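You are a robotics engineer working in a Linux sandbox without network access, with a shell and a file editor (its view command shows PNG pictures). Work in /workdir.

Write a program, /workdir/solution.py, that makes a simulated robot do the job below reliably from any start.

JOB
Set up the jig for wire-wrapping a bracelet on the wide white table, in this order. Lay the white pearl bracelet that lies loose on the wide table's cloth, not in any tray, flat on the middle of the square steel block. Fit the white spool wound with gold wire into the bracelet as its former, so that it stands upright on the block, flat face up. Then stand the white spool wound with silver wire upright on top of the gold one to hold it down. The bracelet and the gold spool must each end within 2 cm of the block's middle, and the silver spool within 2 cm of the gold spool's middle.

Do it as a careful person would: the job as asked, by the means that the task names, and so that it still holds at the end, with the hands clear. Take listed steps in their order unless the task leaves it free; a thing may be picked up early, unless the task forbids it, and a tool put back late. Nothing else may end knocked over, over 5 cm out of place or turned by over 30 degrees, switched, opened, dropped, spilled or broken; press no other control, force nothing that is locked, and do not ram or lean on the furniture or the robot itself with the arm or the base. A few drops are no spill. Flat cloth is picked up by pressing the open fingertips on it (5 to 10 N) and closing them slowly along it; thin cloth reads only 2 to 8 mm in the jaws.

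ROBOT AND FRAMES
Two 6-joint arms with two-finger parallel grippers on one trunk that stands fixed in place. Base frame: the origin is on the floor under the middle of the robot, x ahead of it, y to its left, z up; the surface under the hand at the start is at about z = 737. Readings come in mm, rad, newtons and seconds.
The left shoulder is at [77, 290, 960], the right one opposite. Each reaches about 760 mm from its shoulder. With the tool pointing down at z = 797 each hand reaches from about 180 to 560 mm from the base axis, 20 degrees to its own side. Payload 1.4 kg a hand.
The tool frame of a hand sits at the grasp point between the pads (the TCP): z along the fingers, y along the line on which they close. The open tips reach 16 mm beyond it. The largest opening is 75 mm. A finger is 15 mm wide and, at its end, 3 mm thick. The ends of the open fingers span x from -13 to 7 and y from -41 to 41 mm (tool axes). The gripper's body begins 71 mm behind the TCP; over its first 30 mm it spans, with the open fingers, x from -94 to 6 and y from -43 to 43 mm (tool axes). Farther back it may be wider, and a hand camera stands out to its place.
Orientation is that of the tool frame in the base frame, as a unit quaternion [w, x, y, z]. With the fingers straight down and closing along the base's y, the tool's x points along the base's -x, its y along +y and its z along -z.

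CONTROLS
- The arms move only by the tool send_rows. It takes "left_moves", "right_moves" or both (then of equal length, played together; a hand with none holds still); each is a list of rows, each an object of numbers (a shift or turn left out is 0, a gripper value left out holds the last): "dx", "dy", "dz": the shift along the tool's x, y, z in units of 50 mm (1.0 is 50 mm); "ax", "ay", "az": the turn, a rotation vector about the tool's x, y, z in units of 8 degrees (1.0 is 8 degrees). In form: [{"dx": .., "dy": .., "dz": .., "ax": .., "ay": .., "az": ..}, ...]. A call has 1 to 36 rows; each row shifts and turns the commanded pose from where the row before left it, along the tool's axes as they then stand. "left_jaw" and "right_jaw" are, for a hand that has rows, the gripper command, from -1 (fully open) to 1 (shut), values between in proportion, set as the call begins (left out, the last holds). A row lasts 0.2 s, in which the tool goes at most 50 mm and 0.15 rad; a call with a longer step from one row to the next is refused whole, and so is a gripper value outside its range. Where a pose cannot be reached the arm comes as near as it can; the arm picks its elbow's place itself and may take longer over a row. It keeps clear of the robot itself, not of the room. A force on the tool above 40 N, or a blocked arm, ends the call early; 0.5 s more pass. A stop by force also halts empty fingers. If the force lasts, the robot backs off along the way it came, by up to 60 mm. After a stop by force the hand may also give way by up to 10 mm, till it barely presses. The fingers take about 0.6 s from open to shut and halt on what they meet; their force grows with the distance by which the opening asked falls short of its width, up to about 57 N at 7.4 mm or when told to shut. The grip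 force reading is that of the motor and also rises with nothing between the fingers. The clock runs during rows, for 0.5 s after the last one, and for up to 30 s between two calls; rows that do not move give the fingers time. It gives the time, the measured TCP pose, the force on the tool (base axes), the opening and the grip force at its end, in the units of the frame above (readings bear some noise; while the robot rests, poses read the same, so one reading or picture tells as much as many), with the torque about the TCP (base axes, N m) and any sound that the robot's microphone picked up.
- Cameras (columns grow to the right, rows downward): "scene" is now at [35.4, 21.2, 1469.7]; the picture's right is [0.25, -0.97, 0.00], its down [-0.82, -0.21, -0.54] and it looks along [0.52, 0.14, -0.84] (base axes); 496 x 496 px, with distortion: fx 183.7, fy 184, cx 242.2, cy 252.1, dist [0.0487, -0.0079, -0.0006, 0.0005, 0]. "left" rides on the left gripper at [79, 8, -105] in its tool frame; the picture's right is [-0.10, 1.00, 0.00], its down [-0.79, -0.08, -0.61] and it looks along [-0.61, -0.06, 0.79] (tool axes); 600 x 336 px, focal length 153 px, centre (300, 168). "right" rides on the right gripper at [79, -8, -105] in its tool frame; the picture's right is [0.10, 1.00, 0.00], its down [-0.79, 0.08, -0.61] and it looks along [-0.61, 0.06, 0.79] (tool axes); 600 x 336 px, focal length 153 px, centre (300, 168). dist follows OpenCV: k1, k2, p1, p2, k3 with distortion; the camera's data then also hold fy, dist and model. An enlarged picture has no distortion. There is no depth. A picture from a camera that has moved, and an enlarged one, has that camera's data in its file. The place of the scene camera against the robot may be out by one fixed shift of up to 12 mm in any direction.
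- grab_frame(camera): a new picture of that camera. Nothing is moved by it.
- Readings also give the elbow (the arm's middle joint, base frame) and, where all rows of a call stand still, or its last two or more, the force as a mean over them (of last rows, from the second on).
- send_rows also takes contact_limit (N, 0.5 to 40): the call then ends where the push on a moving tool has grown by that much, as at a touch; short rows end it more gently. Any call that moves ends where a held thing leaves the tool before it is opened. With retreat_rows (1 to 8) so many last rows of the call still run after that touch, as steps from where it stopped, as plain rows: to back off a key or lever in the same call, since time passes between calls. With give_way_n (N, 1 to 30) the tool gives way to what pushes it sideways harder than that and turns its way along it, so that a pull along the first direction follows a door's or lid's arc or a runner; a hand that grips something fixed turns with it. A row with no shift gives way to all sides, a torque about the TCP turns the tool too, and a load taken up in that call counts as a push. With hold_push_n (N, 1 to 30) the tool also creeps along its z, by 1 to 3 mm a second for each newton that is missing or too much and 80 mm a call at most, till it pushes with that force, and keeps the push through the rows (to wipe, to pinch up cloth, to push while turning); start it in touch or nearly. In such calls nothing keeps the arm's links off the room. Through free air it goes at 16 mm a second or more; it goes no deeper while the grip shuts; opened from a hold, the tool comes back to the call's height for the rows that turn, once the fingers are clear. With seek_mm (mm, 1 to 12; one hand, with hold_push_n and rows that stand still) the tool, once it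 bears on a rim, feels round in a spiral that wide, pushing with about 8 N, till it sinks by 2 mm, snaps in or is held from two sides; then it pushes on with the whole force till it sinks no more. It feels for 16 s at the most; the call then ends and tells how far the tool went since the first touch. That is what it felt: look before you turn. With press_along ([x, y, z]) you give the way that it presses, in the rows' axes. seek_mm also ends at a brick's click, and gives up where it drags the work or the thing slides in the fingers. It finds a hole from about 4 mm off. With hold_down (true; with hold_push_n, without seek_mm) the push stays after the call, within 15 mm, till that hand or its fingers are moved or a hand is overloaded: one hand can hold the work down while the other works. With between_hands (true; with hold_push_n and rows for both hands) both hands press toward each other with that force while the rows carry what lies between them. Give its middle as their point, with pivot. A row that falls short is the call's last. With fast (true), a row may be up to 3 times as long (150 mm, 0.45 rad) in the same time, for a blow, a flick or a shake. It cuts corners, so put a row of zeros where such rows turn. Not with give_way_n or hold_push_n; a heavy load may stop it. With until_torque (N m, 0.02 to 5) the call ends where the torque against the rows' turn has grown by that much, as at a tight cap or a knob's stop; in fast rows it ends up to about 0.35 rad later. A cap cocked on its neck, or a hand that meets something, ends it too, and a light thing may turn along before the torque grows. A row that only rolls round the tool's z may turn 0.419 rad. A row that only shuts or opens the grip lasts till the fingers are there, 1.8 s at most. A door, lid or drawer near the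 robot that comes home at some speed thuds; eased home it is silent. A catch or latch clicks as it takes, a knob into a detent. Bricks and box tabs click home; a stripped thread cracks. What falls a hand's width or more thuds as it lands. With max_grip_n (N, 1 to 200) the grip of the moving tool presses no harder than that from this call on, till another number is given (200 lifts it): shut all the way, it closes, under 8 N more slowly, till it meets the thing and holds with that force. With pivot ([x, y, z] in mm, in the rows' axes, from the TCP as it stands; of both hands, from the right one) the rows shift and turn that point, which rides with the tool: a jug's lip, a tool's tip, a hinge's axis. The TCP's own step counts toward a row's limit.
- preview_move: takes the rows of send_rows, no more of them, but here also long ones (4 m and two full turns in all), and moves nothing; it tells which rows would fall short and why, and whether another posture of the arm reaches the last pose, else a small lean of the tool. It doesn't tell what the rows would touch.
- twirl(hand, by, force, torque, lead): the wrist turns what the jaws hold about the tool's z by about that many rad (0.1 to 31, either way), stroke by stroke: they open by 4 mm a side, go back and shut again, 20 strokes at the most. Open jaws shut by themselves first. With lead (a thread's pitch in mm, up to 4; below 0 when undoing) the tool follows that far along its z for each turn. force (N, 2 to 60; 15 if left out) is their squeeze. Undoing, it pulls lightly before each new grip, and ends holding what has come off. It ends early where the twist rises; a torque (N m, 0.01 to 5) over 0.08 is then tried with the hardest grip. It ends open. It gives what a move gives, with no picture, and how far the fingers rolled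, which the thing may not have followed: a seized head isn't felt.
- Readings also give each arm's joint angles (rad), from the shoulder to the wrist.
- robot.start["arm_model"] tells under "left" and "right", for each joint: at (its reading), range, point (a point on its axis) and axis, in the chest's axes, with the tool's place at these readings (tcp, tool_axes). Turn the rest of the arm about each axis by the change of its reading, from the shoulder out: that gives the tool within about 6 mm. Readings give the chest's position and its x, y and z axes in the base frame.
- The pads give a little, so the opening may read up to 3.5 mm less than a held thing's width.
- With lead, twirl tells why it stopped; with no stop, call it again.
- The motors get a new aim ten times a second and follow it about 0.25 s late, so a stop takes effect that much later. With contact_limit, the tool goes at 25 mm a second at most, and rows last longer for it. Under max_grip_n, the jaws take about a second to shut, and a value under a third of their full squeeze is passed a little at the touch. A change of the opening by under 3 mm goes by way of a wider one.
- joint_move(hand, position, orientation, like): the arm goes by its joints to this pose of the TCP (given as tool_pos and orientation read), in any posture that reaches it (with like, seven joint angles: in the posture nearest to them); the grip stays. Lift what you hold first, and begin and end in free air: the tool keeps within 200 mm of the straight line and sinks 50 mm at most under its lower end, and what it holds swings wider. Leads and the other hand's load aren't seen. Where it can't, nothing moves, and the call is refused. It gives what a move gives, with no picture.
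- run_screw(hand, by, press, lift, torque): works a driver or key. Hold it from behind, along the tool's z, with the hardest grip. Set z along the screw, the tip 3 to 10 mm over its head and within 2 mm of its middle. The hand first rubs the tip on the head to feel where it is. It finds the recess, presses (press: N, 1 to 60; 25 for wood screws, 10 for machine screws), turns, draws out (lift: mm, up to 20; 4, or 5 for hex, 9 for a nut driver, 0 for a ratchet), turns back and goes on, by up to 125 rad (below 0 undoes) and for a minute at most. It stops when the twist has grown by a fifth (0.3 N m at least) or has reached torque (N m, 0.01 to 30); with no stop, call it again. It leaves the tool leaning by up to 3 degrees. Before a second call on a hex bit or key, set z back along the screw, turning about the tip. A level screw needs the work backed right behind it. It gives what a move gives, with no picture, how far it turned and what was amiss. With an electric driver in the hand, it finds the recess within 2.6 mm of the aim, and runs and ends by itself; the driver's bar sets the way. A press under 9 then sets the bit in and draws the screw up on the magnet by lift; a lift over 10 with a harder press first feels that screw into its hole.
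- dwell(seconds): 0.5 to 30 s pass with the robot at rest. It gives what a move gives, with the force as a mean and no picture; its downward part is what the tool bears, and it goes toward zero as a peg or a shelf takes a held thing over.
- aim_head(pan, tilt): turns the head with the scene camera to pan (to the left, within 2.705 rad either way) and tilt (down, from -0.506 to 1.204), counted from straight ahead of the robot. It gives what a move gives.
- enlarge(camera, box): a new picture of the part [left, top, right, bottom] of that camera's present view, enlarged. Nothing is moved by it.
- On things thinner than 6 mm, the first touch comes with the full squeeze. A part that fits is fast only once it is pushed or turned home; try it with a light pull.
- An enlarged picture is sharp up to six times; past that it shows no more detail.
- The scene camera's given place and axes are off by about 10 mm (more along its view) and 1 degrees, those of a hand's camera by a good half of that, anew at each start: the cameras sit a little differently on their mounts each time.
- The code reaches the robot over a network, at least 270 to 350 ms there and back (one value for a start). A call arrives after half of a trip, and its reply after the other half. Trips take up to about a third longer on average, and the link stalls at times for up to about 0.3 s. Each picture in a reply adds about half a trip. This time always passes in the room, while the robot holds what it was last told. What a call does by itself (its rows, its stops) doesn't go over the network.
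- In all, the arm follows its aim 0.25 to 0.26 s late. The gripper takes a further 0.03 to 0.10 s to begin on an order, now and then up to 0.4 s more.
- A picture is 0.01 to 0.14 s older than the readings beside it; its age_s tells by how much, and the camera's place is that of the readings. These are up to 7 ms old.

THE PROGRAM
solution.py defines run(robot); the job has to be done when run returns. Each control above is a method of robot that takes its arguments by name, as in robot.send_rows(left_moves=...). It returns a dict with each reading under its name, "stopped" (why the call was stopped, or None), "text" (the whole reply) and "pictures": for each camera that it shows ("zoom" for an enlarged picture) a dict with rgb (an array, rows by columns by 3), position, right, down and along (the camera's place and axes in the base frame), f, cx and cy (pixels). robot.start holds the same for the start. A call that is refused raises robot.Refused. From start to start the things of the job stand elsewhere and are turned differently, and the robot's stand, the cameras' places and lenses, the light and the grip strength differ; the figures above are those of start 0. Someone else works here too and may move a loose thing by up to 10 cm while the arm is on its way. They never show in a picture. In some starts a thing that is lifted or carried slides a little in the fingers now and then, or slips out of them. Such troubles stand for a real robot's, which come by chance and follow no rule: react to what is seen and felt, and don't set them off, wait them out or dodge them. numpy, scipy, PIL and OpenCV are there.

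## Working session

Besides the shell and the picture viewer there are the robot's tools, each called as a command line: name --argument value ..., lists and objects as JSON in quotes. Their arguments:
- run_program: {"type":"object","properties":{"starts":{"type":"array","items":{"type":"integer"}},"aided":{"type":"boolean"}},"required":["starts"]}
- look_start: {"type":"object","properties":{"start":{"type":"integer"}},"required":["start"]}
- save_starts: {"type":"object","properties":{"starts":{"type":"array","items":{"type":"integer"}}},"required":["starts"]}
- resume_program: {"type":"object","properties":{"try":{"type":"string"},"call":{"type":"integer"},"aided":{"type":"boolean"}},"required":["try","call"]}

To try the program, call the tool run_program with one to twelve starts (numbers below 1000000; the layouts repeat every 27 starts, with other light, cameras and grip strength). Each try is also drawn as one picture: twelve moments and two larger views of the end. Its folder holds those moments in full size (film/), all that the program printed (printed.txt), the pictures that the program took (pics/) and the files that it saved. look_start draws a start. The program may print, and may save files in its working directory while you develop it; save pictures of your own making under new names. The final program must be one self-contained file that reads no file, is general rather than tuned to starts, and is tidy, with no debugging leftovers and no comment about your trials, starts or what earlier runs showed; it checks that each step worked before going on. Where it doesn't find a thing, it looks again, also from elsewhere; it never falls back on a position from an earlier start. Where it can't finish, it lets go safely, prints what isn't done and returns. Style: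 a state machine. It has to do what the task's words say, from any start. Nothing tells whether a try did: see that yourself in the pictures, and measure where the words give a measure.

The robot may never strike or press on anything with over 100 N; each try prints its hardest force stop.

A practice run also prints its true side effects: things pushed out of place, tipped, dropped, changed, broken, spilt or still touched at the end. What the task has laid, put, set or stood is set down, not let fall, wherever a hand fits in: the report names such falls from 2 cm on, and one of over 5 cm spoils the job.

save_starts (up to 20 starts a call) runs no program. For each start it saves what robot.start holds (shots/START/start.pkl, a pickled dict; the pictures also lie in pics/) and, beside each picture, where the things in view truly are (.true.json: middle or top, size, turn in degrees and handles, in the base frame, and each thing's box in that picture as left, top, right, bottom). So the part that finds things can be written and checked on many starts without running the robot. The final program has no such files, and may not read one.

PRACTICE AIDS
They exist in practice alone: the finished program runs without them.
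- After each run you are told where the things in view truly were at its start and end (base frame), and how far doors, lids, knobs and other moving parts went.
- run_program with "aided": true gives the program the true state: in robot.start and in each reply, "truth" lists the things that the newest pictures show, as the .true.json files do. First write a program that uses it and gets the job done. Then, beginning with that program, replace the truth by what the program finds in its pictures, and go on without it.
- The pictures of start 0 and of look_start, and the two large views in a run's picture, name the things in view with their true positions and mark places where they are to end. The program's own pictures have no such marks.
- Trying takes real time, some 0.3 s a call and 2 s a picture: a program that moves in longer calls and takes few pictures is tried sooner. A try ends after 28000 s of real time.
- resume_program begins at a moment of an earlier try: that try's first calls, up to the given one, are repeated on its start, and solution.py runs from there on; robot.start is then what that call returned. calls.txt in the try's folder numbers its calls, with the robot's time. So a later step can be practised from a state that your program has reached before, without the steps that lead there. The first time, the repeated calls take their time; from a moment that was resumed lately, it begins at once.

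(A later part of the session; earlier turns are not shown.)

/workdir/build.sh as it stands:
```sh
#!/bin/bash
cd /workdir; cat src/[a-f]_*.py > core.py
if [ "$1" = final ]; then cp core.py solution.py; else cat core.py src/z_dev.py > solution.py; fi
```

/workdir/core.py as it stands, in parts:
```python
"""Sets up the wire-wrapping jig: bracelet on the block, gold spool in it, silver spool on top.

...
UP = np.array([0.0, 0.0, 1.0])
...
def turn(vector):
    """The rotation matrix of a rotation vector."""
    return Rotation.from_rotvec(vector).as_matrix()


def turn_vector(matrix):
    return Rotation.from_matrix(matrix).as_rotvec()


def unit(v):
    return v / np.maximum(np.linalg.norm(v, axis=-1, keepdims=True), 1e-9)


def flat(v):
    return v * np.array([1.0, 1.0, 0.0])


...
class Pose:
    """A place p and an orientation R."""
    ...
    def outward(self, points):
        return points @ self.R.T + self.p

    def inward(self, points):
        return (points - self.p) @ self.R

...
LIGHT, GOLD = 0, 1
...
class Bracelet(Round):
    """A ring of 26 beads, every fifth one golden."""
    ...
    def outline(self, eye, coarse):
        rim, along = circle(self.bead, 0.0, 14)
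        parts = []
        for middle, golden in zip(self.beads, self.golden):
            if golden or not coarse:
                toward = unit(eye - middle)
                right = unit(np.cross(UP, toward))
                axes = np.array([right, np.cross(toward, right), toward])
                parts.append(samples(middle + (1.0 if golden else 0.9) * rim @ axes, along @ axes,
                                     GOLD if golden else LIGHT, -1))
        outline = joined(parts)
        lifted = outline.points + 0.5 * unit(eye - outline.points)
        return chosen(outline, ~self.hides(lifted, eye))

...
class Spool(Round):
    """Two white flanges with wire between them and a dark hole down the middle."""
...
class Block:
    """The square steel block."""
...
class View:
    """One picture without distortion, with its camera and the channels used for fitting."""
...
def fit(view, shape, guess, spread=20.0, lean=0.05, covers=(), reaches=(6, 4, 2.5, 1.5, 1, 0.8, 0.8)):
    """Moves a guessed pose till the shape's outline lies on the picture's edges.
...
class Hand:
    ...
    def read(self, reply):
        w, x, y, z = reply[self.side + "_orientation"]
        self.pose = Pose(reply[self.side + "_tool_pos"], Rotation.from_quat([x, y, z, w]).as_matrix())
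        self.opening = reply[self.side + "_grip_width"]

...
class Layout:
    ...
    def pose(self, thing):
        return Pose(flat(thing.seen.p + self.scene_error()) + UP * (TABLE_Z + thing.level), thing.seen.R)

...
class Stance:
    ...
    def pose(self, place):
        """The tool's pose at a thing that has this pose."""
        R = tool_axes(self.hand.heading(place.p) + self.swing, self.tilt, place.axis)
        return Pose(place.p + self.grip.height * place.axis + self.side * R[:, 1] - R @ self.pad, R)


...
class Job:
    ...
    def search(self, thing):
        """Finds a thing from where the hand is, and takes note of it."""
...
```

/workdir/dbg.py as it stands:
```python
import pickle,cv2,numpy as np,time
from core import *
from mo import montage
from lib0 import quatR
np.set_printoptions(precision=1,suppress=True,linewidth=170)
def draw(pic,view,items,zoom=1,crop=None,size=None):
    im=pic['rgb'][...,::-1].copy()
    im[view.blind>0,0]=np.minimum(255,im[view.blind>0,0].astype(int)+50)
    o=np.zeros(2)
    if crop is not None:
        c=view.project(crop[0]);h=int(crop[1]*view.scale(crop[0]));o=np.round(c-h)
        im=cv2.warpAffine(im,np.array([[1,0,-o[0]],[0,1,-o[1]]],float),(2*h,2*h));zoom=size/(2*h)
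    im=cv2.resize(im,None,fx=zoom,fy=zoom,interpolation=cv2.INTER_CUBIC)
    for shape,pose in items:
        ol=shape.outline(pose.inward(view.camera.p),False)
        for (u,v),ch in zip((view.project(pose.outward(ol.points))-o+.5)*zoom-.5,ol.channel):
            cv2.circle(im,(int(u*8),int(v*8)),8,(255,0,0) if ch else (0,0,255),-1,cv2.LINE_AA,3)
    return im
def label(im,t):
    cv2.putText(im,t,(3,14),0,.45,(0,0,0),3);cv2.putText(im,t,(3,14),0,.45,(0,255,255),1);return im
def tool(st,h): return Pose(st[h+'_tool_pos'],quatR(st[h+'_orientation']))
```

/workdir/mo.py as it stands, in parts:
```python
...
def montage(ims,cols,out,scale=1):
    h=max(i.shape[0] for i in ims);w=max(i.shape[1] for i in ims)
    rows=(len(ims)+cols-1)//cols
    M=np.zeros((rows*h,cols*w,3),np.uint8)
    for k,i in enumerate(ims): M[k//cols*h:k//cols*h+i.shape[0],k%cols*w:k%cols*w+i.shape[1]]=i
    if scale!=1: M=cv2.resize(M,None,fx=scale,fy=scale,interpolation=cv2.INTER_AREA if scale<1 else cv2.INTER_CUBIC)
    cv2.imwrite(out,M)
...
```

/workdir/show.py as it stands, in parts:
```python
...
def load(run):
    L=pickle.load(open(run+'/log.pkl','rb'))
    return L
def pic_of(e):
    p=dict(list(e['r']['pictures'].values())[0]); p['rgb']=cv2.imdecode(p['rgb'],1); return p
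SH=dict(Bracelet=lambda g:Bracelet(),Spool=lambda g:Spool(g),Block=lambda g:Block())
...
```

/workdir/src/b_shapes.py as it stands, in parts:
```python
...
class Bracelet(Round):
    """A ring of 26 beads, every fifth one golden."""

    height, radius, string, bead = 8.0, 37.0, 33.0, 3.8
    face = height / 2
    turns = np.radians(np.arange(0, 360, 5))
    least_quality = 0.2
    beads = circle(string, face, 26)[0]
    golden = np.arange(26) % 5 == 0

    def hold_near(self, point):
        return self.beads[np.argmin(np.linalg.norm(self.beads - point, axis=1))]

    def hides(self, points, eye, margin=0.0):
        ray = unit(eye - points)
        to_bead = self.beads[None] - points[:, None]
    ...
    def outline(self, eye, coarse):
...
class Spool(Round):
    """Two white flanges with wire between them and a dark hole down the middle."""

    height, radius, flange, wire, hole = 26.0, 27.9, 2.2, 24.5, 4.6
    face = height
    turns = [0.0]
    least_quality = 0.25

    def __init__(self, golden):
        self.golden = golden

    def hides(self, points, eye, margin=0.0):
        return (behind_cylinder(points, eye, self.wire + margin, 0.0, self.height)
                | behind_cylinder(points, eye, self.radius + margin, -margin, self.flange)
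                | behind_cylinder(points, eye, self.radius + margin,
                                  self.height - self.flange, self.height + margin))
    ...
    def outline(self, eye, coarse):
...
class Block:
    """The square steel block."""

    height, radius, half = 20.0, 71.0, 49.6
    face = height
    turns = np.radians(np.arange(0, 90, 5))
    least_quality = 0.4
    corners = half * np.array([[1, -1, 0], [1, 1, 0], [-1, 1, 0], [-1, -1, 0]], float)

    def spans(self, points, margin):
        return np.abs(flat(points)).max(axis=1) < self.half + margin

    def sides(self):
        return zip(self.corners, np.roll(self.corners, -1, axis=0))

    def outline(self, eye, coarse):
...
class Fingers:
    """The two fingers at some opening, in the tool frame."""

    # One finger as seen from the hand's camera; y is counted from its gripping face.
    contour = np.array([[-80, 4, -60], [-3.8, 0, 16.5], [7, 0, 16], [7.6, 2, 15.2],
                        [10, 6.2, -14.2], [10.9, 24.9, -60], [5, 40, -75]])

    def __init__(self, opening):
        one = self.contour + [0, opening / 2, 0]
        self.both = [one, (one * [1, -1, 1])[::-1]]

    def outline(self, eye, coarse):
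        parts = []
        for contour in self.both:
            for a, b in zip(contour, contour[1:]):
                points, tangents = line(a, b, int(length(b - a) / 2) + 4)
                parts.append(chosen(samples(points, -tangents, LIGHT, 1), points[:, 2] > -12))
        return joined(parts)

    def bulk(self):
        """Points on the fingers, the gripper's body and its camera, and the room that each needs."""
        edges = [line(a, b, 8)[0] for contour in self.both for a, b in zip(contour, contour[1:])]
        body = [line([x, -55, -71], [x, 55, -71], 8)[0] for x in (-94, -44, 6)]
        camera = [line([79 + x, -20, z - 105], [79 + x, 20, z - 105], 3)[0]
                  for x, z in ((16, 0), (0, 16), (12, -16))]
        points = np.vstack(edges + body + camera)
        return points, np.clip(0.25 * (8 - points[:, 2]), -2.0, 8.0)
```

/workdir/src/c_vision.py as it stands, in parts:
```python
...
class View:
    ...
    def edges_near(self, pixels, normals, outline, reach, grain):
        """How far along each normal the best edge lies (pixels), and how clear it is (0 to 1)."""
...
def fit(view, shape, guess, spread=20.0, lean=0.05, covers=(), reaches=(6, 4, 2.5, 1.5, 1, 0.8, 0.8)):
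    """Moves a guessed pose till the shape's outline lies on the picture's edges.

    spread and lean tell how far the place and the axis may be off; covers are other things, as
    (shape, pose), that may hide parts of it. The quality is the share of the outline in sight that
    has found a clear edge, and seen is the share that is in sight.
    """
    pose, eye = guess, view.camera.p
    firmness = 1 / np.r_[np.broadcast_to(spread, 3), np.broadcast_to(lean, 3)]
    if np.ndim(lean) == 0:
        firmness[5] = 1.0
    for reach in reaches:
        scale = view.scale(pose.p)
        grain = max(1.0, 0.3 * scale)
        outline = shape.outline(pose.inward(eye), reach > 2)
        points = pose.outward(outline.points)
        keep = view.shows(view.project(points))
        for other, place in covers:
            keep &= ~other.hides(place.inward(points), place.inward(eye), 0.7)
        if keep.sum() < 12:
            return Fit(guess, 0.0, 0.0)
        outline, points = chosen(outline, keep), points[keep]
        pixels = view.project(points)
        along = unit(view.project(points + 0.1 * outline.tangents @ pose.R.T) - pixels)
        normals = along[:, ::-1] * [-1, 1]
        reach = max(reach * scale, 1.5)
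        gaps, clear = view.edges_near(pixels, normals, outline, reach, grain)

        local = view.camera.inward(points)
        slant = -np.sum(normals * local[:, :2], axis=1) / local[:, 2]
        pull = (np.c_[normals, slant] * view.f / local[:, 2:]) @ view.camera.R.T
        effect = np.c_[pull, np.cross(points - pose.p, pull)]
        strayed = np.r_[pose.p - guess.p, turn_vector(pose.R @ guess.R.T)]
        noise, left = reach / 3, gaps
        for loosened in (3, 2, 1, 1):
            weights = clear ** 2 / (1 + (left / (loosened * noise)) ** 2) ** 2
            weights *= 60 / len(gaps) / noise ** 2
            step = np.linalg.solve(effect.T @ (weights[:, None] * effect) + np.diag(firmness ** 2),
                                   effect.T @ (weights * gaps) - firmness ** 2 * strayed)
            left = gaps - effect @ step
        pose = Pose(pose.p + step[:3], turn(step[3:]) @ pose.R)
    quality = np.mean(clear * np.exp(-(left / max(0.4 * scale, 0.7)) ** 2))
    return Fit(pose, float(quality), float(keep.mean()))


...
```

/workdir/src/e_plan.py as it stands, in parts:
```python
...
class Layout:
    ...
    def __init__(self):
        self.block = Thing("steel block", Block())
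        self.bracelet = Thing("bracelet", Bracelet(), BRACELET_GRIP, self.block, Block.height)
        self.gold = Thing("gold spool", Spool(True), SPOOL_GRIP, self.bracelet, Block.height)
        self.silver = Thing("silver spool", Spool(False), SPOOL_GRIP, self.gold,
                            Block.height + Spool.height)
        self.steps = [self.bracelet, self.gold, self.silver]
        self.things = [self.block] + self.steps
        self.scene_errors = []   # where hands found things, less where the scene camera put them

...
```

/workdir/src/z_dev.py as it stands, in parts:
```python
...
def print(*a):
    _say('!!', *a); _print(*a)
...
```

```bash
cd /workdir && cat > tr.py <<'EOF'
# usage: tr.py RUN from to [regex]   lines by call number
import sys,glob,re
run=glob.glob('runs/'+sys.argv[1])[0]; a,b=int(sys.argv[2]),int(sys.argv[3]); pat=sys.argv[4] if len(sys.argv)>4 else '.'
n=0
for l in open(run+'/trace.txt'):
    m=re.match(r'\s+(\d+) mv',l) or re.search(r'\] (\d+) [A-Z]',l)
    if m: n=int(m.group(1))
    if a<=n<=b and re.search(pat,l):
        l=re.sub(r'\s+',' ',l).replace('[ ','[').replace(' ]',']').replace('array','').strip()
        l=re.sub(r' t[\d.]+ ',' ',l); l=re.sub(r' span \d+','',l) if not re.search(r'span 5[01]',l) else l
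        l=l.replace('bracelet','ring').replace(' spool','').replace('steel ','')
        print(l[:200])
EOF
python3 tr.py '008_start0' 0 133
```

```text
== survey
1 mv l p [326.8 400.4 1000.5] d [17.7 272.4 21.3] lag [-3.1 0.3 0.5] F [-4.0, -1.7, -3.0] w 75.1 0.1
2 mv r p [328.7 -399.3 1000.5] d [34.3 -242.1 -3.1] lag [-1.2 0.6 0.5] F [-6.6, 4.1, -4.2] w 74.9 0.1
choose ring right tilt -4 swing -90 -33.0 spot None [([405.8, -73.6]), ([540.1, -45.8]), ([609. , 96.9]), ([362.5, 45.])] [0. 0. 0.]
== approach ring
6 mv r p [502.2 -69.3 858.9] d [173.5 330. -141.6] lag [1.3 -1.4 7.3] F [-8.7, -2.7, -0.7] w 74.9 0.1
search ring [534.4 -45.3 743.8] lean [1. 1.8] 8 Br0.51/1.0 Br0.51/1.0 Br0.51/1.0 Br0.51/1.0 mount [4.3 3.3 4.5]
== descend ring
9 mv r p [505.4 -64. 802.] d [2.5 5.9 -56.7] lag [-1. -1.7 6.1] F [-3.4, -0.7, 1.2] w 26.4 0.1 span 500
track ring [536.4 -47.5 745.4] d [2. -2.2 1.6] lean [0.8 2.5] 10 Br0.49/0.9
11 mv r p [506.9 -62.5 800.5] d [1. 2.3 -1.4] lag [0.6 -0.2 4.6] F [-5.6, -1.3, 0.9] w 26.4 0.1 span 503
12 mv r p [511. -64.3 782.8] d [4.1 -1.8 -17.7] lag [0.9 2.6 6.6] F [-4.1, -0.9, 1.3] w 26.4 0.1 span 503
13 mv r p [511.1 -67.1 778.5] d [0.1 -2.8 -4.3] lag [1.3 2.7 4.3] F [-0.5, 0.8, 1.6] w 26.4 0.0 span 501
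track ring [538.1 -49. 745.7] d [1.7 -1.5 0.3] lean [0.3 2.5] 14 Br0.44/0.9
15 mv r p [512.2 -67.6 774.9] d [0.6 0.1 -3.4] lag [2.1 2.9 7.7] F [0.5, 0.9, 1.1] w 26.4 0.1 span 501
16 mv r p [512.2 -68.8 770.2] d [0. -1.2 -4.7] lag [2.5 2.5 6.6] F [-0.7, -1.0, 1.2] w 26.4 0.0 span 500
track ring [538.1 -49.1 745.8] d [0. -0.1 0.1] lean [0.5 2.7] 17 Br0.47/0.9
18 mv r p [510.7 -68.9 763.2] d [-2. 0.6 -6.9] lag [2.1 1.3 6.2] F [0.7, 0.2, 0.9] w 26.4 0.0
== grasp ring
19 mv r p [511.8 -68.9 763.] d [1.1 0. -0.2] lag [3.2 1.3 9.] F [-1.2, 0.0, 2.1] w 26.4 0.0
track ring [538.1 -49.2 745.5] d [0. -0.1 -0.3] lean [1.2 2.9] 20 Br0.49/0.8
21 mv r p [511.4 -68.6 763.1] d [-1. 1.1 0.3] lag [2.8 1.6 9.1] F [5.9, 2.0, 3.3] w 7.8 37.6
held [-7.6 31.7 15.8] lean [0.4 0.5] 22 Br0.13/1.0 Br0.47/0.7 Br0.19/0.8 Br0.47/0.7 Br0.08/0.8 beads [1.1 -0.1 11.7] [8.5 2.9 12.2]
== carry ring
23 mv r p [504.7 -71.4 783.8] d [-7.3 -2.2 21.] lag [-3.9 -1.2 -12.4] F [0.4, 1.6, -2.3] w 7.8 37.3 span 503
24 mv r p [505.6 -70.2 810.6] d [0.9 1.2 26.8] lag [-3. -0. -9.1] F [-1.0, 0.6, -1.8] w 7.8 38.0 span 507
held [-7.7 31.8 16.1] lean [0.5 1.7] 25 Br0.39/0.7 beads [0.8 -0.1 12.4] [8.2 2.8 12.8]
26 mv r p [370.8 -87.6 802.8] d [-135.3 -16.8 -7.5] lag [0.3 -2.3 -4.3] F [4.4, 1.3, -1.5] w 7.8 37.6
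held [-7.4 31.9 15.6] lean [-0.5 0.7] 27 Br0.49/0.7 beads [1. -0. 11.8] [8.4 2.9 12.2]
search block [406.2 -74.4 743.7] lean [0.9 2.5] 28 Bl0.83/0.7 Bl0.51/0.7 Bl0.29/0.7 Bl0.62/0.7 mount [4.3 3.3 4.5]
== align ring
held [-7.8 32.2 16.3] lean [-0. 0.6] 29 Br0.43/0.7 beads [0.3 0.2 12.7] [7.8 3. 13.2]
track block [406.1 -74.3 743.7] d [-0.2 0. 0.] lean [1.2 2.6] 29 Br0.43/0.7 Bl0.83/0.7
OFFSET [-6.9 -0.7] 20.3
30 mv r p [376.9 -85.5 807.2] d [5.6 2.7 4.8] lag [-0.5 -0.9 0.4] F [-3.2, -1.9, 0.2] w 7.8 37.8
31 mv r p [379.7 -85.3 798.8] d [2.8 0.2 -8.4] lag [1.5 1.2 3.7] F [-2.0, -0.7, 1.0] w 7.8 37.7
32 mv r p [377.3 -86.9 794.9] d [-2.4 -1.6 -3.9] lag [1.1 1.8 3.3] F [-0.2, 0.5, 1.0] w 7.8 37.5
held [-7.6 31.9 15.8] lean [-0.6 -0.1] 33 Br0.48/0.7 beads [0.9 0. 11.9] [8.3 2.9 12.5]
track block [407.3 -76.2 743.6] d [1.2 -1.9 -0.1] lean [1. 2.6] 33 Br0.48/0.7 Bl0.84/0.7
OFFSET [-1.6 2.1] 13.9
34 mv r p [379.2 -87.8 789.3] d [1.6 -0.6 -5.3] lag [1.8 2.8 4.7] F [0.6, 0.5, 2.4] w 7.8 37.3
== lower ring
held [-7.1 31.7 15.4] lean [-0.6 -0.3] 35 Br0.46/0.7 beads [1.4 -0.2 11.5] [8.8 2.7 12.]
track block [407.6 -76.2 743.7] d [0.3 0.1 0.1] lean [1.1 2.6] 35 Br0.46/0.7 Bl0.84/0.8
OFFSET [0.1 1.3] 9.1
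36 mv r p [378.9 -87.9 782.4] d [-0.8 0.2 -6.8] lag [1.8 2.6 5.8] F [0.2, 0.0, 1.5] w 7.8 37.7
held [-7.8 32. 16.1] lean [-0.4 -0.4] 37 Br0.49/0.7 beads [0.6 0.1 12.3] [8. 2.9 12.8]
track block [407.8 -76.5 743.4] d [0.2 -0.3 -0.3] lean [1.1 2.5] 37 Br0.49/0.7 Bl0.81/0.8
OFFSET [0.4 0.7] 1.6
38 mv r p [379. -87.8 782.2] d [-0.2 0.8 -0.1] lag [2.1 2.6 8.6] F [-0.1, 0.8, 4.0] w 7.8 37.4
held [-7.9 32.1 16.2] lean [-0.3 -0.5] 39 Br0.49/0.7 beads [0.4 0.2 12.6] [7.8 3. 13.1]
track block [407.9 -76.5 743.2] d [0.1 0. -0.2] lean [1. 2.5] 39 Br0.49/0.7 Bl0.81/0.8
OFFSET [0.6 0.8] 1.4
== release ring
40 mv r p [379.2 -87.7 782.1] d [-0.2 0.8 0.1] lag [2.3 2.7 8.5] F [-2.3, -1.1, 3.9] w 26.1 0.1
41 mv r p [373.7 -90.7 826.2] d [-5.5 -3. 44.1] lag [-3.2 -0.3 -5.9] F [0.4, -0.3, -1.8] w 26.1 0.1
== inspect ring
insp ring [405. -75.7 765.] 0.50/0.88
insp block [406.4 -76.7 742.6] 0.77/0.81
REL ring [1. 2.5 22.4] [1. 2.5 22.4] 0.7914800062052154
== survey ring
43 mv r p [374.5 -90. 868.4] d [0.7 1.2 42.6] lag [-2.4 0.4 -6.6] F [0.3, -0.1, -1.9] w 26.1 0.1
44 mv r p [330.5 -398.2 997.6] d [-44. -308.2 129.2] lag [0.6 1.7 -2.4] F [0.6, -0.9, -1.6] w 26.1 0.1
choose gold left tilt 26 swing 0 0.0 spot None [([407.9, -76.5]), ([409.4, -76.1]), ([606.3, 96.7]), ([359.9, 44.9])] [-2.7 -0.1 0.]
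== approach gold
48 mv l p [588.3 103.1 871.4] d [261.5 -297.3 -129.1] lag [-1.3 0.2 6.] F [-13.2, 5.5, -3.0] w 75.1 0.0
search gold [603.7 92.8 739.] lean [0.1 1.3] 50 Sp0.62/1.0 Sp0.62/1.0 Sp0.62/1.0 Sp0.62/1.0 mount [-5.9 4. 16.]
== descend gold
51 mv l p [605.5 94.5 816.2] d [16.9 -8.8 -55.8] lag [4.8 0.3 11.9] F [0.3, 0.1, 1.6] w 75.1 0.0
!! descend: the gold is no longer where it was seen
== recover gold
== survey gold
53 mv l p [596.3 97.7 864.6] d [-9.3 3.1 48.4] lag [-0.7 2.1 -10.4] F [3.7, -1.2, -1.4] w 75.1 0.1 span 508
54 mv l p [330.4 395.7 995.8] d [-265.9 298. 131.2] lag [0.5 -4.4 -4.2] F [-4.4, -1.6, -2.3] w 75.1 0.0
choose gold left tilt 12 swing 0 0.0 spot None [([405.2, -77.1]), ([406.8, -76.7]), ([531.5, 112.7]), ([357.2, 44.2])] [-5.3 -0.8 0.]
== approach gold
58 mv l p [525.6 115.9 864.6] d [195.2 -279.8 -131.2] lag [-0.4 0.9 4.5] F [-7.2, 3.0, -0.8] w 75.1 0.1
search gold [531.3 109.5 740.7] lean [-0.4 1.5] 59 Sp0.60/1.0 Sp0.60/1.0 Sp0.60/1.0 Sp0.60/1.0 mount [-5.9 4. 16.]
== descend gold
60 mv l p [533. 111.3 815.2] d [7.6 -4.6 -49.5] lag [3. 0.7 8.3] F [7.1, -1.1, 1.2] w 75.1 0.0
track gold [532.3 108.9 741.7] d [1. -0.6 1.] lean [-0.3 1.7] 61 Sp0.63/1.0
62 mv l p [530.2 112.1 811.] d [-2.5 0.9 -3.7] lag [0.4 1.4 4.1] F [-6.9, 3.3, -0.6] w 75.1 0.1
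63 mv l p [533.1 110.2 793.7] d [2.9 -1.9 -17.3] lag [1.8 1.7 6.9] F [-4.3, 2.4, 1.1] w 75.1 0.1
64 mv l p [532. 110.1 789.2] d [-1.1 -0.1 -4.5] lag [2.2 1.8 5.2] F [0.1, 0.2, 1.2] w 75.1 0.1
track gold [533.1 108.5 742.2] d [0.8 -0.4 0.6] lean [-0.2 1.9] 65 Sp0.63/1.0
66 mv l p [532.5 108.9 784.] d [0.3 -1.4 -5.4] lag [3.5 1. 8.5] F [0.6, 0.2, 1.2] w 75.1 0.1
67 mv l p [528.5 110.4 777.1] d [-4. 1.5 -6.9] lag [0.6 1.5 4.7] F [1.3, -0.6, 0.9] w 75.1 0.1
68 mv l p [530.5 110.1 777.3] d [2. -0.3 0.2] lag [-0.3 1.7 4.9] F [-6.9, 4.0, 1.0] w 75.1 0.1
track gold [533.6 108.3 742.2] d [0.5 -0.1 -0.1] lean [-0.1 2.] 69 Sp0.64/1.0
70 mv l p [530.3 109.9 773.4] d [-0.4 0.3 -3.9] lag [-0.9 1.2 5.4] F [-5.8, 2.5, 1.3] w 75.1 0.2
== grasp gold
track gold [533.6 108.9 742.5] d [-0. 0.5 0.4] lean [0. 2.] 71 Sp0.64/1.0
72 mv l p [530.8 109.7 771.9] d [0.5 -0.5 -1.5] lag [-0.4 1. 3.9] F [5.0, -1.9, 0.5] w 53.9 16.6
held [2.1 0.1 29.7] lean [0.3 -0.1] 73 Sp0.65/0.9
== carry gold
74 mv l p [526.3 111.2 795.7] d [-4.5 1.6 23.7] lag [-4.9 2.5 -13.4] F [0.0, -0.2, -2.7] w 53.9 17.0 span 501
75 mv l p [526.4 111.5 813.4] d [0.1 0.3 17.7] lag [-4.8 2.8 -14.1] F [0.8, 0.5, -2.5] w 53.9 17.0 span 504
held [2.9 0.4 29.1] lean [1.5 2.3] 76 Sp0.64/0.9
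77 mv l p [455.1 4.3 809.6] d [-71.6 -107.1 -3.8] lag [-2.2 3.4 -6.] F [2.4, -1.3, -0.6] w 53.9 16.7
78 mv l p [454. 4.8 809.8] d [-1.1 0.5 0.2] lag [-3.3 3.9 -11.2] F [2.0, -0.8, -1.3] w 53.9 16.9
79 mv l p [454.1 4.5 813.9] d [0.1 -0.3 4.1] lag [-3.2 3.6 -12.3] F [0.9, 0.4, -1.6] w 53.9 16.7
held [3. 0.4 29.] lean [1.1 1.] 80 Sp0.65/0.9
81 mv l p [404.8 -74.8 819.7] d [-49.3 -79.2 5.7] lag [-0.5 1. 2.2] F [-5.5, 5.9, -0.6] w 53.9 16.6
held [2.7 0. 29.4] lean [-0.6 0.2] 82 Sp0.58/0.9
search ring [406.1 -72. 767.] lean [-0.4 1.5] 83 Br0.51/0.6 Br0.51/0.6 Br0.47/0.6 Br0.51/0.6 mount [-5.9 4. 16.]
== align gold
held [2.7 0. 29.3] lean [-0.4 0.5] 84 Sp0.59/0.9
track ring [406.1 -71.9 767.] d [0. 0. 0.] lean [-0.3 1.3] 84 Sp0.59/0.9 Br0.51/0.6
OFFSET [-0.5 -6.5] 23.4
85 mv l p [402.5 -68.7 811.6] d [-2.2 6.5 -8.2] lag [-3.3 0.6 -5.9] F [3.0, -3.6, -0.7] w 53.9 15.9
86 mv l p [405.5 -68.7 814.8] d [3. 0. 3.2] lag [-3.4 1. -2.7] F [-2.9, 2.7, -0.1] w 53.9 16.4
held [2.8 0.1 29.2] lean [0.4 1.1] 87 Sp0.61/0.9
track ring [407.7 -70.1 767.6] d [1.6 1.8 0.6] lean [0.1 1.2] 87 Sp0.61/0.9 Br0.50/0.5
OFFSET [-1.9 -1.6] 17.9
88 mv l p [408.5 -68.6 814.6] d [3.4 0.6 -0.2] lag [-2.1 -0.5 2.1] F [-0.1, -0.9, 0.4] w 53.9 16.5
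89 mv l p [406.9 -66.5 807.1] d [-1.6 2.1 -7.5] lag [-1.9 0.3 -0.6] F [1.8, -2.0, -0.3] w 53.9 16.9
held [2.7 0.1 29.3] lean [-0.1 1.1] 90 Sp0.66/0.9
track ring [407.8 -70. 767.8] d [0.1 0.1 0.2] lean [0.5 1.4] 90 Sp0.66/0.9 Br0.51/0.5
OFFSET [-0. 0.5] 10.1
== lower gold
held [2.7 0.1 29.3] lean [-0.5 1.] 91 Sp0.66/0.9
track ring [407.8 -70.1 767.7] d [0. -0.1 -0.1] lean [0.5 1.3] 91 Sp0.66/0.9 Br0.51/0.5
OFFSET [-0.1 0.6] 10.2
92 mv l p [406.8 -66.3 802.8] d [0.1 0.6 -4.3] lag [-1.8 0.4 4.3] F [2.8, -3.3, 1.9] w 53.9 16.6
held [2.6 -0. 29.4] lean [-0.8 0.9] 93 Sp0.67/0.9
track ring [408.1 -70.5 767.4] d [0.3 -0.4 -0.3] lean [-0.6 0.4] 93 Sp0.67/0.9 Br0.51/0.5
OFFSET [0.1 0.6] 6.2
94 mv l p [406.9 -66.5 802.5] d [0. 0.4 -0.4] lag [-1.6 0.2 9.2] F [5.5, -4.9, 4.0] w 53.9 16.0
held [2.8 -0. 29.3] lean [0.1 1.9] 95 Sp0.67/0.9
track ring [407.9 -70.6 767.2] d [-0.2 -0.2 -0.2] lean [-1. 0.1] 95 Sp0.67/0.9 Br0.51/0.5
OFFSET [0.2 0.6] 6.1
96 mv l p [407.2 -66.8 802.2] d [0.3 0.2 -0.4] lag [-1.3 -0. 14.] F [1.5, -1.7, 4.6] w 53.9 16.5
held [3. -0.1 29.2] lean [0.6 2.4] 97 Sp0.67/0.9
track ring [408.1 -70.5 766.9] d [0.3 0.1 -0.3] lean [-1. -0.1] 97 Sp0.67/0.9 Br0.52/0.5
OFFSET [0.4 0.5] 6.0
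== release gold
98 mv l p [406.8 -67. 802.6] d [-0.5 -0. 0.4] lag [-1.7 -0.2 14.4] F [0.8, -0.9, 1.2] w 75.2 0.1
99 mv l p [404.8 -64.5 841.3] d [-2. 2.5 38.7] lag [-3.7 2.3 -11.3] F [2.8, -2.0, -2.6] w 75.2 0.0 span 502
== inspect gold
insp gold [407.3 -71.6 769.6] 0.62/0.98
insp ring [406.3 -71.5 768.1] 0.48/0.59
insp block [404.5 -69.5 749.2] 0.54/0.78
REL ring [-0.3 -2. 19.] [-0.3 -2. 19.] 3.9661176835673633
REL gold [0.5 0.8 1.6] [-0.1 -2.9 20.6] 5.405239460539208
== survey gold
101 mv l p [405.3 -65. 865.1] d [0.7 -0.4 23.6] lag [-3.2 1.8 -9.9] F [0.8, -2.4, -2.2] w 75.2 0.0 span 508
102 mv l p [329.1 399.5 1000.7] d [-76.2 464.5 135.6] lag [-0.8 -0.6 0.7] F [-3.9, -1.4, -2.4] w 75.2 0.0
choose silver left tilt 12 swing 0 0.0 spot None [([404.6, -72.4]), ([408.1, -70.5]), ([408.5, -69.9]), ([357.1, 42.6])] [-5.4 -2.4 0.]
== approach silver
106 mv l p [351.2 46.4 869.2] d [22.1 -353.1 -131.5] lag [-4.1 1.8 1.2] F [-0.9, 1.8, 0.1] w 75.2 0.1
search silver [361.9 44.3 741.1] lean [0.5 2.] 107 Sp0.55/1.0 Sp0.63/1.0 Sp0.63/1.0 Sp0.24/1.0 mount [-5.9 4. 16.]
== descend silver
108 mv l p [360.6 42.3 812.3] d [9.3 -3.8 -56.7] lag [-0.6 -3.2 5.] F [-0.4, -0.6, 1.7] w 75.2 0.2
track silver [363.6 44.9 742.3] d [1.7 0.6 1.2] lean [0.9 2.] 109 Sp0.65/1.0
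110 mv l p [359. 44.6 809.9] d [-1.4 2.3 -2.4] lag [-2.2 -1. 2.5] F [-3.1, 2.7, 0.4] w 75.2 0.1
111 mv l p [364. 44.5 794.4] d [5. -0.1 -15.5] lag [-1.7 -2.2 5.4] F [-2.5, 0.6, 0.9] w 75.2 0.1
112 mv l p [365.5 44.4 792.6] d [1.5 -0.1 -1.8] lag [0.2 -3.4 6.5] F [-0.3, -0.7, 2.1] w 75.2 0.0
113 mv l p [363.4 46.9 789.7] d [-2.1 2.5 -2.9] lag [0.1 -2.2 4.7] F [1.3, -0.6, 1.4] w 75.2 0.0
track silver [364.2 44.3 742.8] d [0.6 -0.5 0.5] lean [0.6 2.2] 114 Sp0.64/1.0
115 mv l p [364. 46.1 782.9] d [0.6 -0.5 -6.8] lag [0.8 -2.2 6.1] F [0.7, -0.1, 1.1] w 75.2 0.0
track silver [364. 44.3 742.9] d [-0.1 -0.1 0.1] lean [0.9 2.2] 116 Sp0.64/1.0
117 mv l p [364. 45.4 773.4] d [0.1 -0.6 -9.5] lag [1.8 -2.8 6.] F [0.0, -0.8, 1.5] w 75.2 0.0
== grasp silver
track silver [364.3 44. 743.1] d [0.3 -0.3 0.2] lean [1.5 2.1] 118 Sp0.63/1.0
119 mv l p [361.9 47.1 770.2] d [-2.2 1.7 -3.3] lag [-0.3 -1.1 2.8] F [-1.1, 1.4, 1.4] w 54.6 16.3
held [0.7 -0.1 27.2] lean [0.3 0.1] 120 Sp0.62/0.9
== carry silver
121 mv l p [358.5 50.1 800.4] d [-3.5 2.9 30.2] lag [-3.7 1.9 -8.1] F [0.1, -0.7, -3.6] w 54.6 16.1
122 mv l p [358.8 50. 811.9] d [0.3 -0.1 11.5] lag [-3.4 1.8 -8.4] F [1.1, -0.2, -2.6] w 54.6 15.8
held [1.1 0. 26.9] lean [0.9 1.3] 123 Sp0.58/0.9
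124 mv l p [371.3 20. 814.1] d [12.7 -29.7 2.3] lag [-1.7 0.3 0.3] F [-4.0, 3.4, -0.1] w 54.6 15.9
held [1.4 0. 26.5] lean [-0. 0.2] 125 Sp0.61/0.9
126 mv l p [375.7 11.7 816.8] d [4.5 -8.3 2.7] lag [-0.4 -0.1 1.3] F [0.7, -0.6, 0.0] w 54.6 16.2
127 mv l p [372.2 14.8 820.6] d [-3.5 3.1 3.8] lag [-3.9 3. -8.6] F [0.1, -0.4, -3.0] w 54.6 15.7
128 mv l p [372.5 14.6 830.8] d [0.3 -0.2 10.2] lag [-3.6 2.8 -9.1] F [0.3, 1.2, -2.5] w 54.6 16.3
held [1.3 -0.1 26.8] lean [0.8 1.1] 129 Sp0.59/0.9
130 mv l p [406.9 -64.8 837.8] d [34.5 -79.1 6.9] lag [0.3 0.8 4.1] F [-9.8, 9.6, -1.5] w 54.6 16.6
held [1.7 0. 26.3] lean [0.3 0.1] 131 Sp0.68/0.9
!! carry: the left hand does not see the gold
== recover silver
```

```bash
cd /workdir && python3 tr.py '008_start3' 0 200 'OFFSET|==|REL|insp|!!|choose|search' | cut -c1-130; python3 show.py '008_start0' 2 1 91 97 100 132
```

```text
== survey
choose ring left tilt 30 swing -25 -33.0 spot None [([592.6, 11.5]), ([459.2, -113.7]), ([465.7, 130.3]), ([417.5, 11.3])] [0. 0. 
== approach ring
search ring [457.8 -125.3 747.7] lean [0.3 -3.5] 8 Br0.37/1.0 Br0.37/1.0 Br0.36/1.0 Br0.37/1.0 mount [0.1 2.8 10.1]
== descend ring
== grasp ring
== carry ring
search block [591. 6. 745.9] lean [1.7 -0.8] 27 Bl0.47/0.8 Bl0.71/0.8 Bl0.39/0.7 Bl0.71/0.8 mount [0.1 2.8 10.1]
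== align ring
OFFSET [1.4 -5.1] 29.2
OFFSET [0.8 0.7] 13.2
== lower ring
OFFSET [1.1 0.5] 10.3
OFFSET [0.6 1.4] 3.3
OFFSET [1.8 0.9] 2.9
OFFSET [3.4 0.] 2.9
== release ring
== inspect ring
insp ring [593.7 5.6 767.7] 0.50/1.00
insp block [590.3 6. 746.7] 0.70/0.88
REL ring [0.5 -3.5 21.] [0.5 -3.5 21.] 1.281460430766965
== survey ring
choose gold left tilt 34 swing 0 0.0 spot None [([590.4, 5.]), ([593.4, 4.3]), ([464.2, 121.7]), ([416.1, 2.9])] [-1.4 -8.6 0.]
== approach gold
search gold [469.2 125. 743.] lean [1.9 -1.4] 56 Sp0.60/1.0 Sp0.60/1.0 Sp0.60/1.0 Sp0.60/1.0 mount [0.1 2.8 10.1]
== descend gold
== grasp gold
== carry gold
search ring [592.1 3.5 768.5] lean [2.8 -1.2] 77 Br0.47/0.6 Br0.47/0.6 Br0.47/0.6 Br0.48/0.6 mount [0.1 2.8 10.1]
== align gold
OFFSET [3. 7.3] 22.9
OFFSET [-1.1 -0.] 17.4
OFFSET [-0.5 -0.7] 14.5
OFFSET [-0.1 -0.8] 6.8
OFFSET [0.2 -0.8] 6.8
OFFSET [0.2 -0.8] 6.8
OFFSET [0.2 -0.9] 6.7
OFFSET [-0. -0.8] 6.7
== lower gold
OFFSET [-0. -0.9] 6.6
OFFSET [0.2 -0.9] 6.7
OFFSET [0. -0.8] 6.7
== release gold
== inspect gold
insp gold [597.5 5.1 766.2] 0.55/0.88
insp ring [594.3 6.5 769.7] 0.50/0.59
insp block [591.8 4.1 746.2] 0.58/0.69
REL ring [3.5 -3. 23.3] [3.5 -3. 23.3] 0.4322725923274142
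REL gold [0.5 3.4 -3.6] [2.2 -6.2 19.7] 0.7124868825426175
== survey gold
choose silver left tilt 32 swing 0 0.0 spot None [([589.1, 4.2]), ([593.4, 3.8]), ([593.1, 2.8]), ([416.2, 5.8])] [-1.3 -5.5 0.]
== approach silver
search silver [419.6 2.7 744.5] lean [2. -2.1] 120 Sp0.57/1.0 Sp0.57/1.0 Sp0.35/1.0 Sp0.35/1.0 mount [0.1 2.8 10.1]
== descend silver
== grasp silver
== carry silver
search gold [598.3 6.1 765.5] lean [1.9 -1.4] 147 Sp0.46/0.8 Sp0.46/0.8 Sp0.46/0.8 Sp0.09/0.7 mount [0.1 2.8 10.1]
== align silver
OFFSET [-7. -1.4] 14.2
OFFSET [3.6 -0.8] 17.4
== lower silver
OFFSET [-2.7 2.8] 5.3
OFFSET [-1.4 2.2] 4.5
OFFSET [-0.3 1.5] 3.4
OFFSET [1.3 0.6] 3.1
== release silver
== inspect silver
insp silver [593.9 7.2 797.] 0.32/1.00
insp gold [598.3 6.4 767.] 0.57/0.38
insp ring [595.2 7.5 769.8] 0.49/0.57
insp block [592.5 7.3 748.1] 0.61/0.48
REL ring [0.5 -2.5 21.7] [0.5 -2.5 21.7] 2.6189938125890424
REL gold [0.3 3.2 -2.8] [-0.4 -5.7 18.9] 3.521609253779956
REL silver [-2.3 2.4 30.1] [0.3 -1. 48.9] 1.5273179928940563
== survey silver
```

View /workdir/v/m.png

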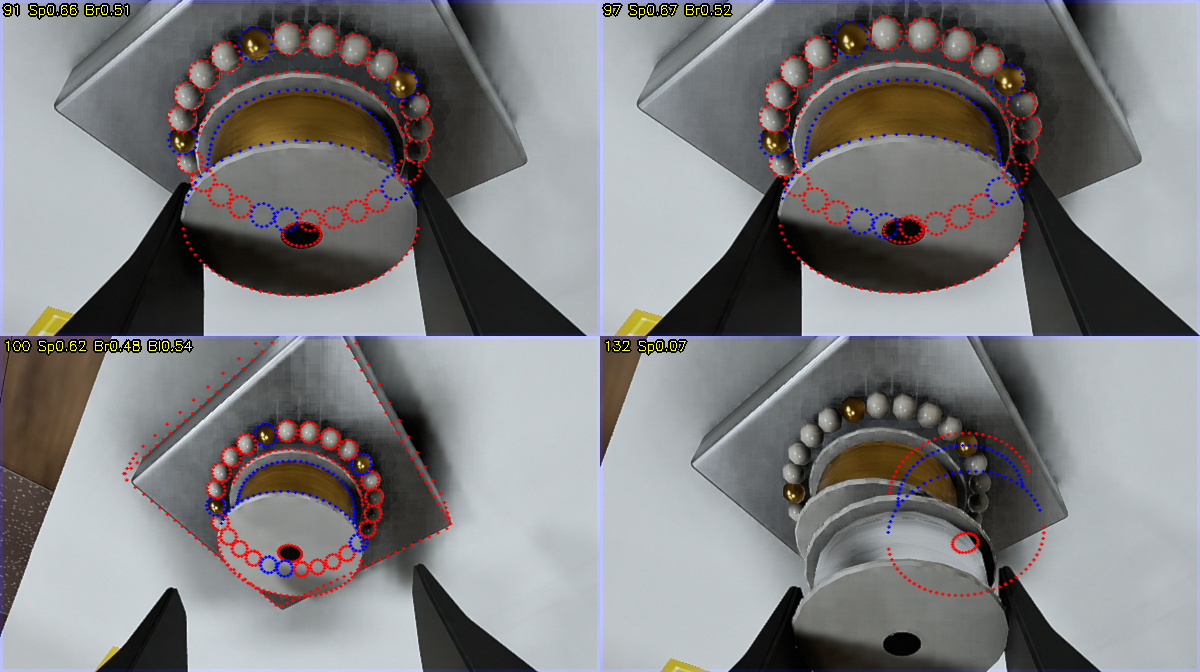

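```bash
cd /workdir && cat > t3.py <<'EOF'
from show import *
L=load('runs/008_start3')
for e in L:
    if e['call']=='enlarge' and len(e['fits'])>=3 and e['fits'][-1][0]=='Block': print(e['n'],[f[0] for f in e['fits']][-4:], pic_of(e)['f'])
def crop(e,k,pt,r,size=600):
    p=pic_of(e); v=View(p); v.camera=Pose(*e['cam']); f=e['fits'][k]; P=Pose(f[2],f[3])
    return draw(p,v,[(SH[g[0]](g[1]),Pose(g[2],g[3])) for g in e['fits'][-2:]],crop=(P.outward(pt(P.inward(v.camera.p))),r),size=size)
L0=load('runs/008_start0')
e=[e for e in L0 if e['n']==97][0]
def at(a): return lambda eye: turn(UP*a)@unit(flat(eye))*31+UP*6
montage([crop(e,-1,at(a),16,420) for a in (-1.3,0,1.3)],3,'v/m.png')
EOF
python3 t3.py
```

```text
27 ['Block', 'Block', 'Block', 'Block'] 313.5
113 ['Spool', 'Bracelet', 'Block'] 362.0
170 ['Spool', 'Spool', 'Bracelet', 'Block'] 355.8
```

View /workdir/v/m.png

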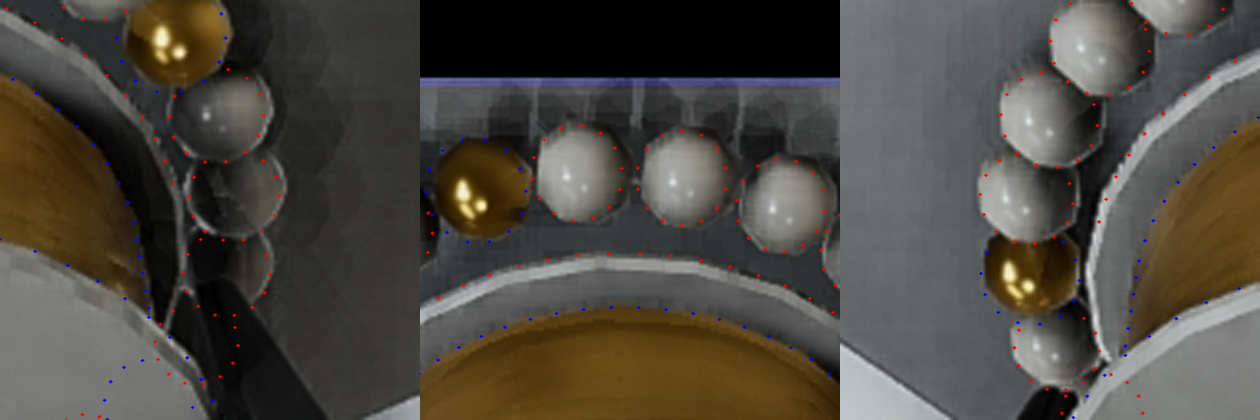

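```bash
cd /workdir && python3 - <<'EOF'
p='src/b_shapes.py'; s=open(p).read()
s=s.replace("middle + (1.0 if golden else 0.9) * rim @ axes, along @ axes,\n                                     GOLD if golden else LIGHT, -1))","middle + rim @ axes, along @ axes, GOLD if golden else LIGHT, -1))")
open(p,'w').write(s)
EOF
./build.sh; cat > t4.py <<'EOF'
from show import *
import core
def view_of(e,L):
    p=pic_of(e); v=View(p); v.camera=Pose(*e['cam'])
    side=e['args']['camera']; w=[x['r'][side+'_grip_width'] for x in L if x['n']<e['n'] and x['call']=='send_rows'][-1]
    return v
def last(e,name,g=False):
    fs=[f for f in e['fits'] if f[0]==name and f[1]==g]
    if not fs: return None
    f=max(fs,key=lambda f:f[4]); return Pose(f[2],f[3])
if __name__=='__main__':
  for run,ns in (('008_start3',(113,170)),('008_start0',(42,97,100))):
    L=load('runs/'+run)
    for n in ns:
        e=[e for e in L if e['n']==n][0]; v=view_of(e,L)
        for rb in (3.4,3.6,3.7,3.8,3.9,4.0):
            Bracelet.bead=rb
            R,G,B,S=last(e,'Bracelet'),last(e,'Spool',True),last(e,'Block'),last(e,'Spool')
            cov=[(Spool(True),x) for x in (G,S) if x]
            f=fit(v,Bracelet(),R,6,0.05,cov); f=fit(v,Bracelet(),f.pose,6,0.05,cov)
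            print(run,n,rb,f'{f.quality:.2f}','blk',B and B.inward(f.pose.p),'gold',G and G.p-f.pose.p)
EOF
python3 t4.py
```

```text
008_start3 113 3.4 0.51 blk [ 3.5 -2.8 23.3] gold [ 3.4 -1.4 -3.6]
008_start3 113 3.6 0.54 blk [ 3.3 -3.4 22.6] gold [ 2.7 -1.1 -2.8]
008_start3 113 3.7 0.54 blk [ 3.1 -3.6 22.3] gold [ 2.5 -0.9 -2.5]
008_start3 113 3.8 0.52 blk [ 3.  -3.8 22. ] gold [ 2.4 -0.9 -2.3]
008_start3 113 3.9 0.49 blk [ 2.9 -4.  21.7] gold [ 2.2 -0.7 -2. ]
008_start3 113 4.0 0.48 blk [ 2.8 -4.1 21.5] gold [ 2.1 -0.7 -1.8]
008_start3 170 3.4 0.47 blk [ 0.5 -2.2 22. ] gold [ 3.4 -1.2 -3.1]
008_start3 170 3.6 0.51 blk [ 0.2 -3.  21. ] gold [ 2.6 -0.7 -2.1]
008_start3 170 3.7 0.52 blk [-0.  -3.3 20.5] gold [ 2.3 -0.5 -1.6]
008_start3 170 3.8 0.51 blk [-0.2 -3.6 20.1] gold [ 2.  -0.3 -1.2]
008_start3 170 3.9 0.49 blk [-0.3 -3.8 19.7] gold [ 1.9 -0.2 -0.8]
008_start3 170 4.0 0.46 blk [-0.4 -4.  19.5] gold [ 1.7 -0.1 -0.6]
008_start0 42 3.4 0.48 blk [ 1.1  2.8 22.8] gold None
008_start0 42 3.6 0.40 blk [ 0.9  2.1 21.4] gold None
008_start0 42 3.7 0.37 blk [ 0.7  1.7 20.6] gold None
008_start0 42 3.8 0.35 blk [ 0.6  1.5 20.1] gold None
008_start0 42 3.9 0.33 blk [ 0.4  1.3 19.7] gold None
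008_start0 42 4.0 0.31 blk [ 0.3  0.9 19.1] gold None
008_start0 97 3.4 0.49 blk None gold [0.5 0.4 5.9]
008_start0 97 3.6 0.50 blk None gold [0.5 0.4 6.4]
008_start0 97 3.7 0.52 blk None gold [0.5 0.3 6.5]
008_start0 97 3.8 0.55 blk None gold [0.4 0.4 6.8]
008_start0 97 3.9 0.54 blk None gold [0.4 0.5 7.1]
008_start0 97 4.0 0.52 blk None gold [0.3 0.6 7.3]
008_start0 100 3.4 0.50 blk [ 0.3 -1.6 19.4] gold [ 1.1 -0.8  1.2]
008_start0 100 3.6 0.51 blk [-0.1 -2.  18.5] gold [ 0.8 -0.4  2.1]
008_start0 100 3.7 0.52 blk [-0.1 -2.  18.3] gold [ 0.8 -0.4  2.3]
008_start0 100 3.8 0.52 blk [-0.1 -2.1 18. ] gold [ 0.7 -0.4  2.6]
008_start0 100 3.9 0.51 blk [-0.3 -2.3 17.6] gold [ 0.6 -0.2  3. ]
008_start0 100 4.0 0.49 blk [-0.4 -2.4 17.3] gold [ 0.5 -0.   3.3]
```

```bash
cd /workdir && python3 - <<'EOF'
p='src/c_vision.py'; s=open(p).read()
s=s.replace('''    pose, eye = guess, view.camera.p
    firmness = 1 / np.r_[np.broadcast_to(spread, 3), np.broadcast_to(lean, 3)]
''','''    pose, eye, swell = guess, view.camera.p, np.zeros(2)
    firmness = 1 / np.r_[np.broadcast_to(spread, 3), np.broadcast_to(lean, 3), shape.swell, shape.swell]
''')
s=s.replace('''        reach = max(reach * scale, 1.5)
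        gaps, clear = view.edges_near(pixels, normals, outline, reach, grain)

        local = view.camera.inward(points)
''','''        local = view.camera.inward(points)
        swelling = np.eye(2)[outline.channel] * view.f / local[:, 2:]
        pixels += normals * (swelling @ swell)[:, None]
        reach = max(reach * scale, 1.5)
        gaps, clear = view.edges_near(pixels, normals, outline, reach, grain)

''')
s=s.replace('''np.cross(points - pose.p, pull)]''','''np.cross(points - pose.p, pull), swelling]''')
s=s.replace('''turn_vector(pose.R @ guess.R.T)]''','''turn_vector(pose.R @ guess.R.T), swell]''')
s=s.replace('''        pose = Pose(pose.p + step[:3], turn(step[3:]) @ pose.R)
''','''        pose, swell = Pose(pose.p + step[:3], turn(step[3:6]) @ pose.R), swell + step[6:]
''')
open(p,'w').write(s)
p='src/b_shapes.py'; s=open(p).read()
s=s.replace("    least_quality = 0.2\n","    least_quality, swell = 0.2, 0.3\n")
s=s.replace("    least_quality = 0.25\n","    least_quality, swell = 0.25, 0.01\n")
s=s.replace("    least_quality = 0.4\n","    least_quality, swell = 0.4, 0.01\n")
s=s.replace("    # One finger as seen","    swell = 0.01\n    # One finger as seen")
s=s.replace("37.0, 33.0, 3.8","37.0, 33.0, 3.7")
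open(p,'w').write(s)
p='src/e_plan.py'; s=open(p).read()
s=s.replace("SPOOL_GRIP, self.gold,\n","SPOOL_GRIP, self.bracelet,\n")
open(p,'w').write(s)
EOF
./build.sh; sed -i 's/(3.4,3.6,3.7,3.8,3.9,4.0)/(3.5,3.7,3.9)/' t4.py; python3 t4.py
```

```text
008_start3 113 3.5 0.54 blk [ 3.1 -3.6 22.4] gold [ 2.6 -1.  -2.6]
008_start3 113 3.7 0.55 blk [ 3.1 -3.7 22.2] gold [ 2.5 -0.9 -2.5]
008_start3 113 3.9 0.55 blk [ 3.  -3.8 22.1] gold [ 2.4 -0.9 -2.4]
008_start3 170 3.5 0.52 blk [-0.1 -3.4 20.5] gold [ 2.3 -0.4 -1.5]
008_start3 170 3.7 0.53 blk [-0.2 -3.5 20.4] gold [ 2.2 -0.4 -1.4]
008_start3 170 3.9 0.54 blk [-0.2 -3.5 20.2] gold [ 2.1 -0.4 -1.3]
008_start0 42 3.5 0.54 blk [ 1.1  3.2 23.5] gold None
008_start0 42 3.7 0.52 blk [ 1.1  3.1 23.4] gold None
008_start0 42 3.9 0.50 blk [ 1.1  2.8 23. ] gold None
008_start0 97 3.5 0.59 blk None gold [0.5 0.3 6.9]
008_start0 97 3.7 0.60 blk None gold [0.4 0.4 6.9]
008_start0 97 3.9 0.61 blk None gold [0.4 0.4 7. ]
008_start0 100 3.5 0.54 blk [-0.  -1.9 18.3] gold [ 0.9 -0.5  2.2]
008_start0 100 3.7 0.57 blk [-0.1 -2.  18.1] gold [ 0.8 -0.4  2.5]
008_start0 100 3.9 0.59 blk [-0.1 -2.1 18. ] gold [ 0.8 -0.4  2.6]
```

```bash
cd /workdir && cat > t5.py <<'EOF'
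from t4 import *
ims=[]
for run,n in (('008_start0',42),('008_start3',113)):
    L=load('runs/'+run); e=[e for e in L if e['n']==n][0]; v=view_of(e,L)
    R,G,B,S=last(e,'Bracelet'),last(e,'Spool',True),last(e,'Block'),last(e,'Spool')
    cov=[(Spool(True),x) for x in (G,S) if x]
    f=fit(v,Bracelet(),R,6,0.05,cov)
    ims.append(draw(pic_of(e),v,[(Bracelet(),f.pose),(Block(),B)]+cov,crop=(R.p+UP*6,52),size=680))
montage(ims,2,'v/m.png')
EOF
python3 t5.py
```

```text
(no output)
```

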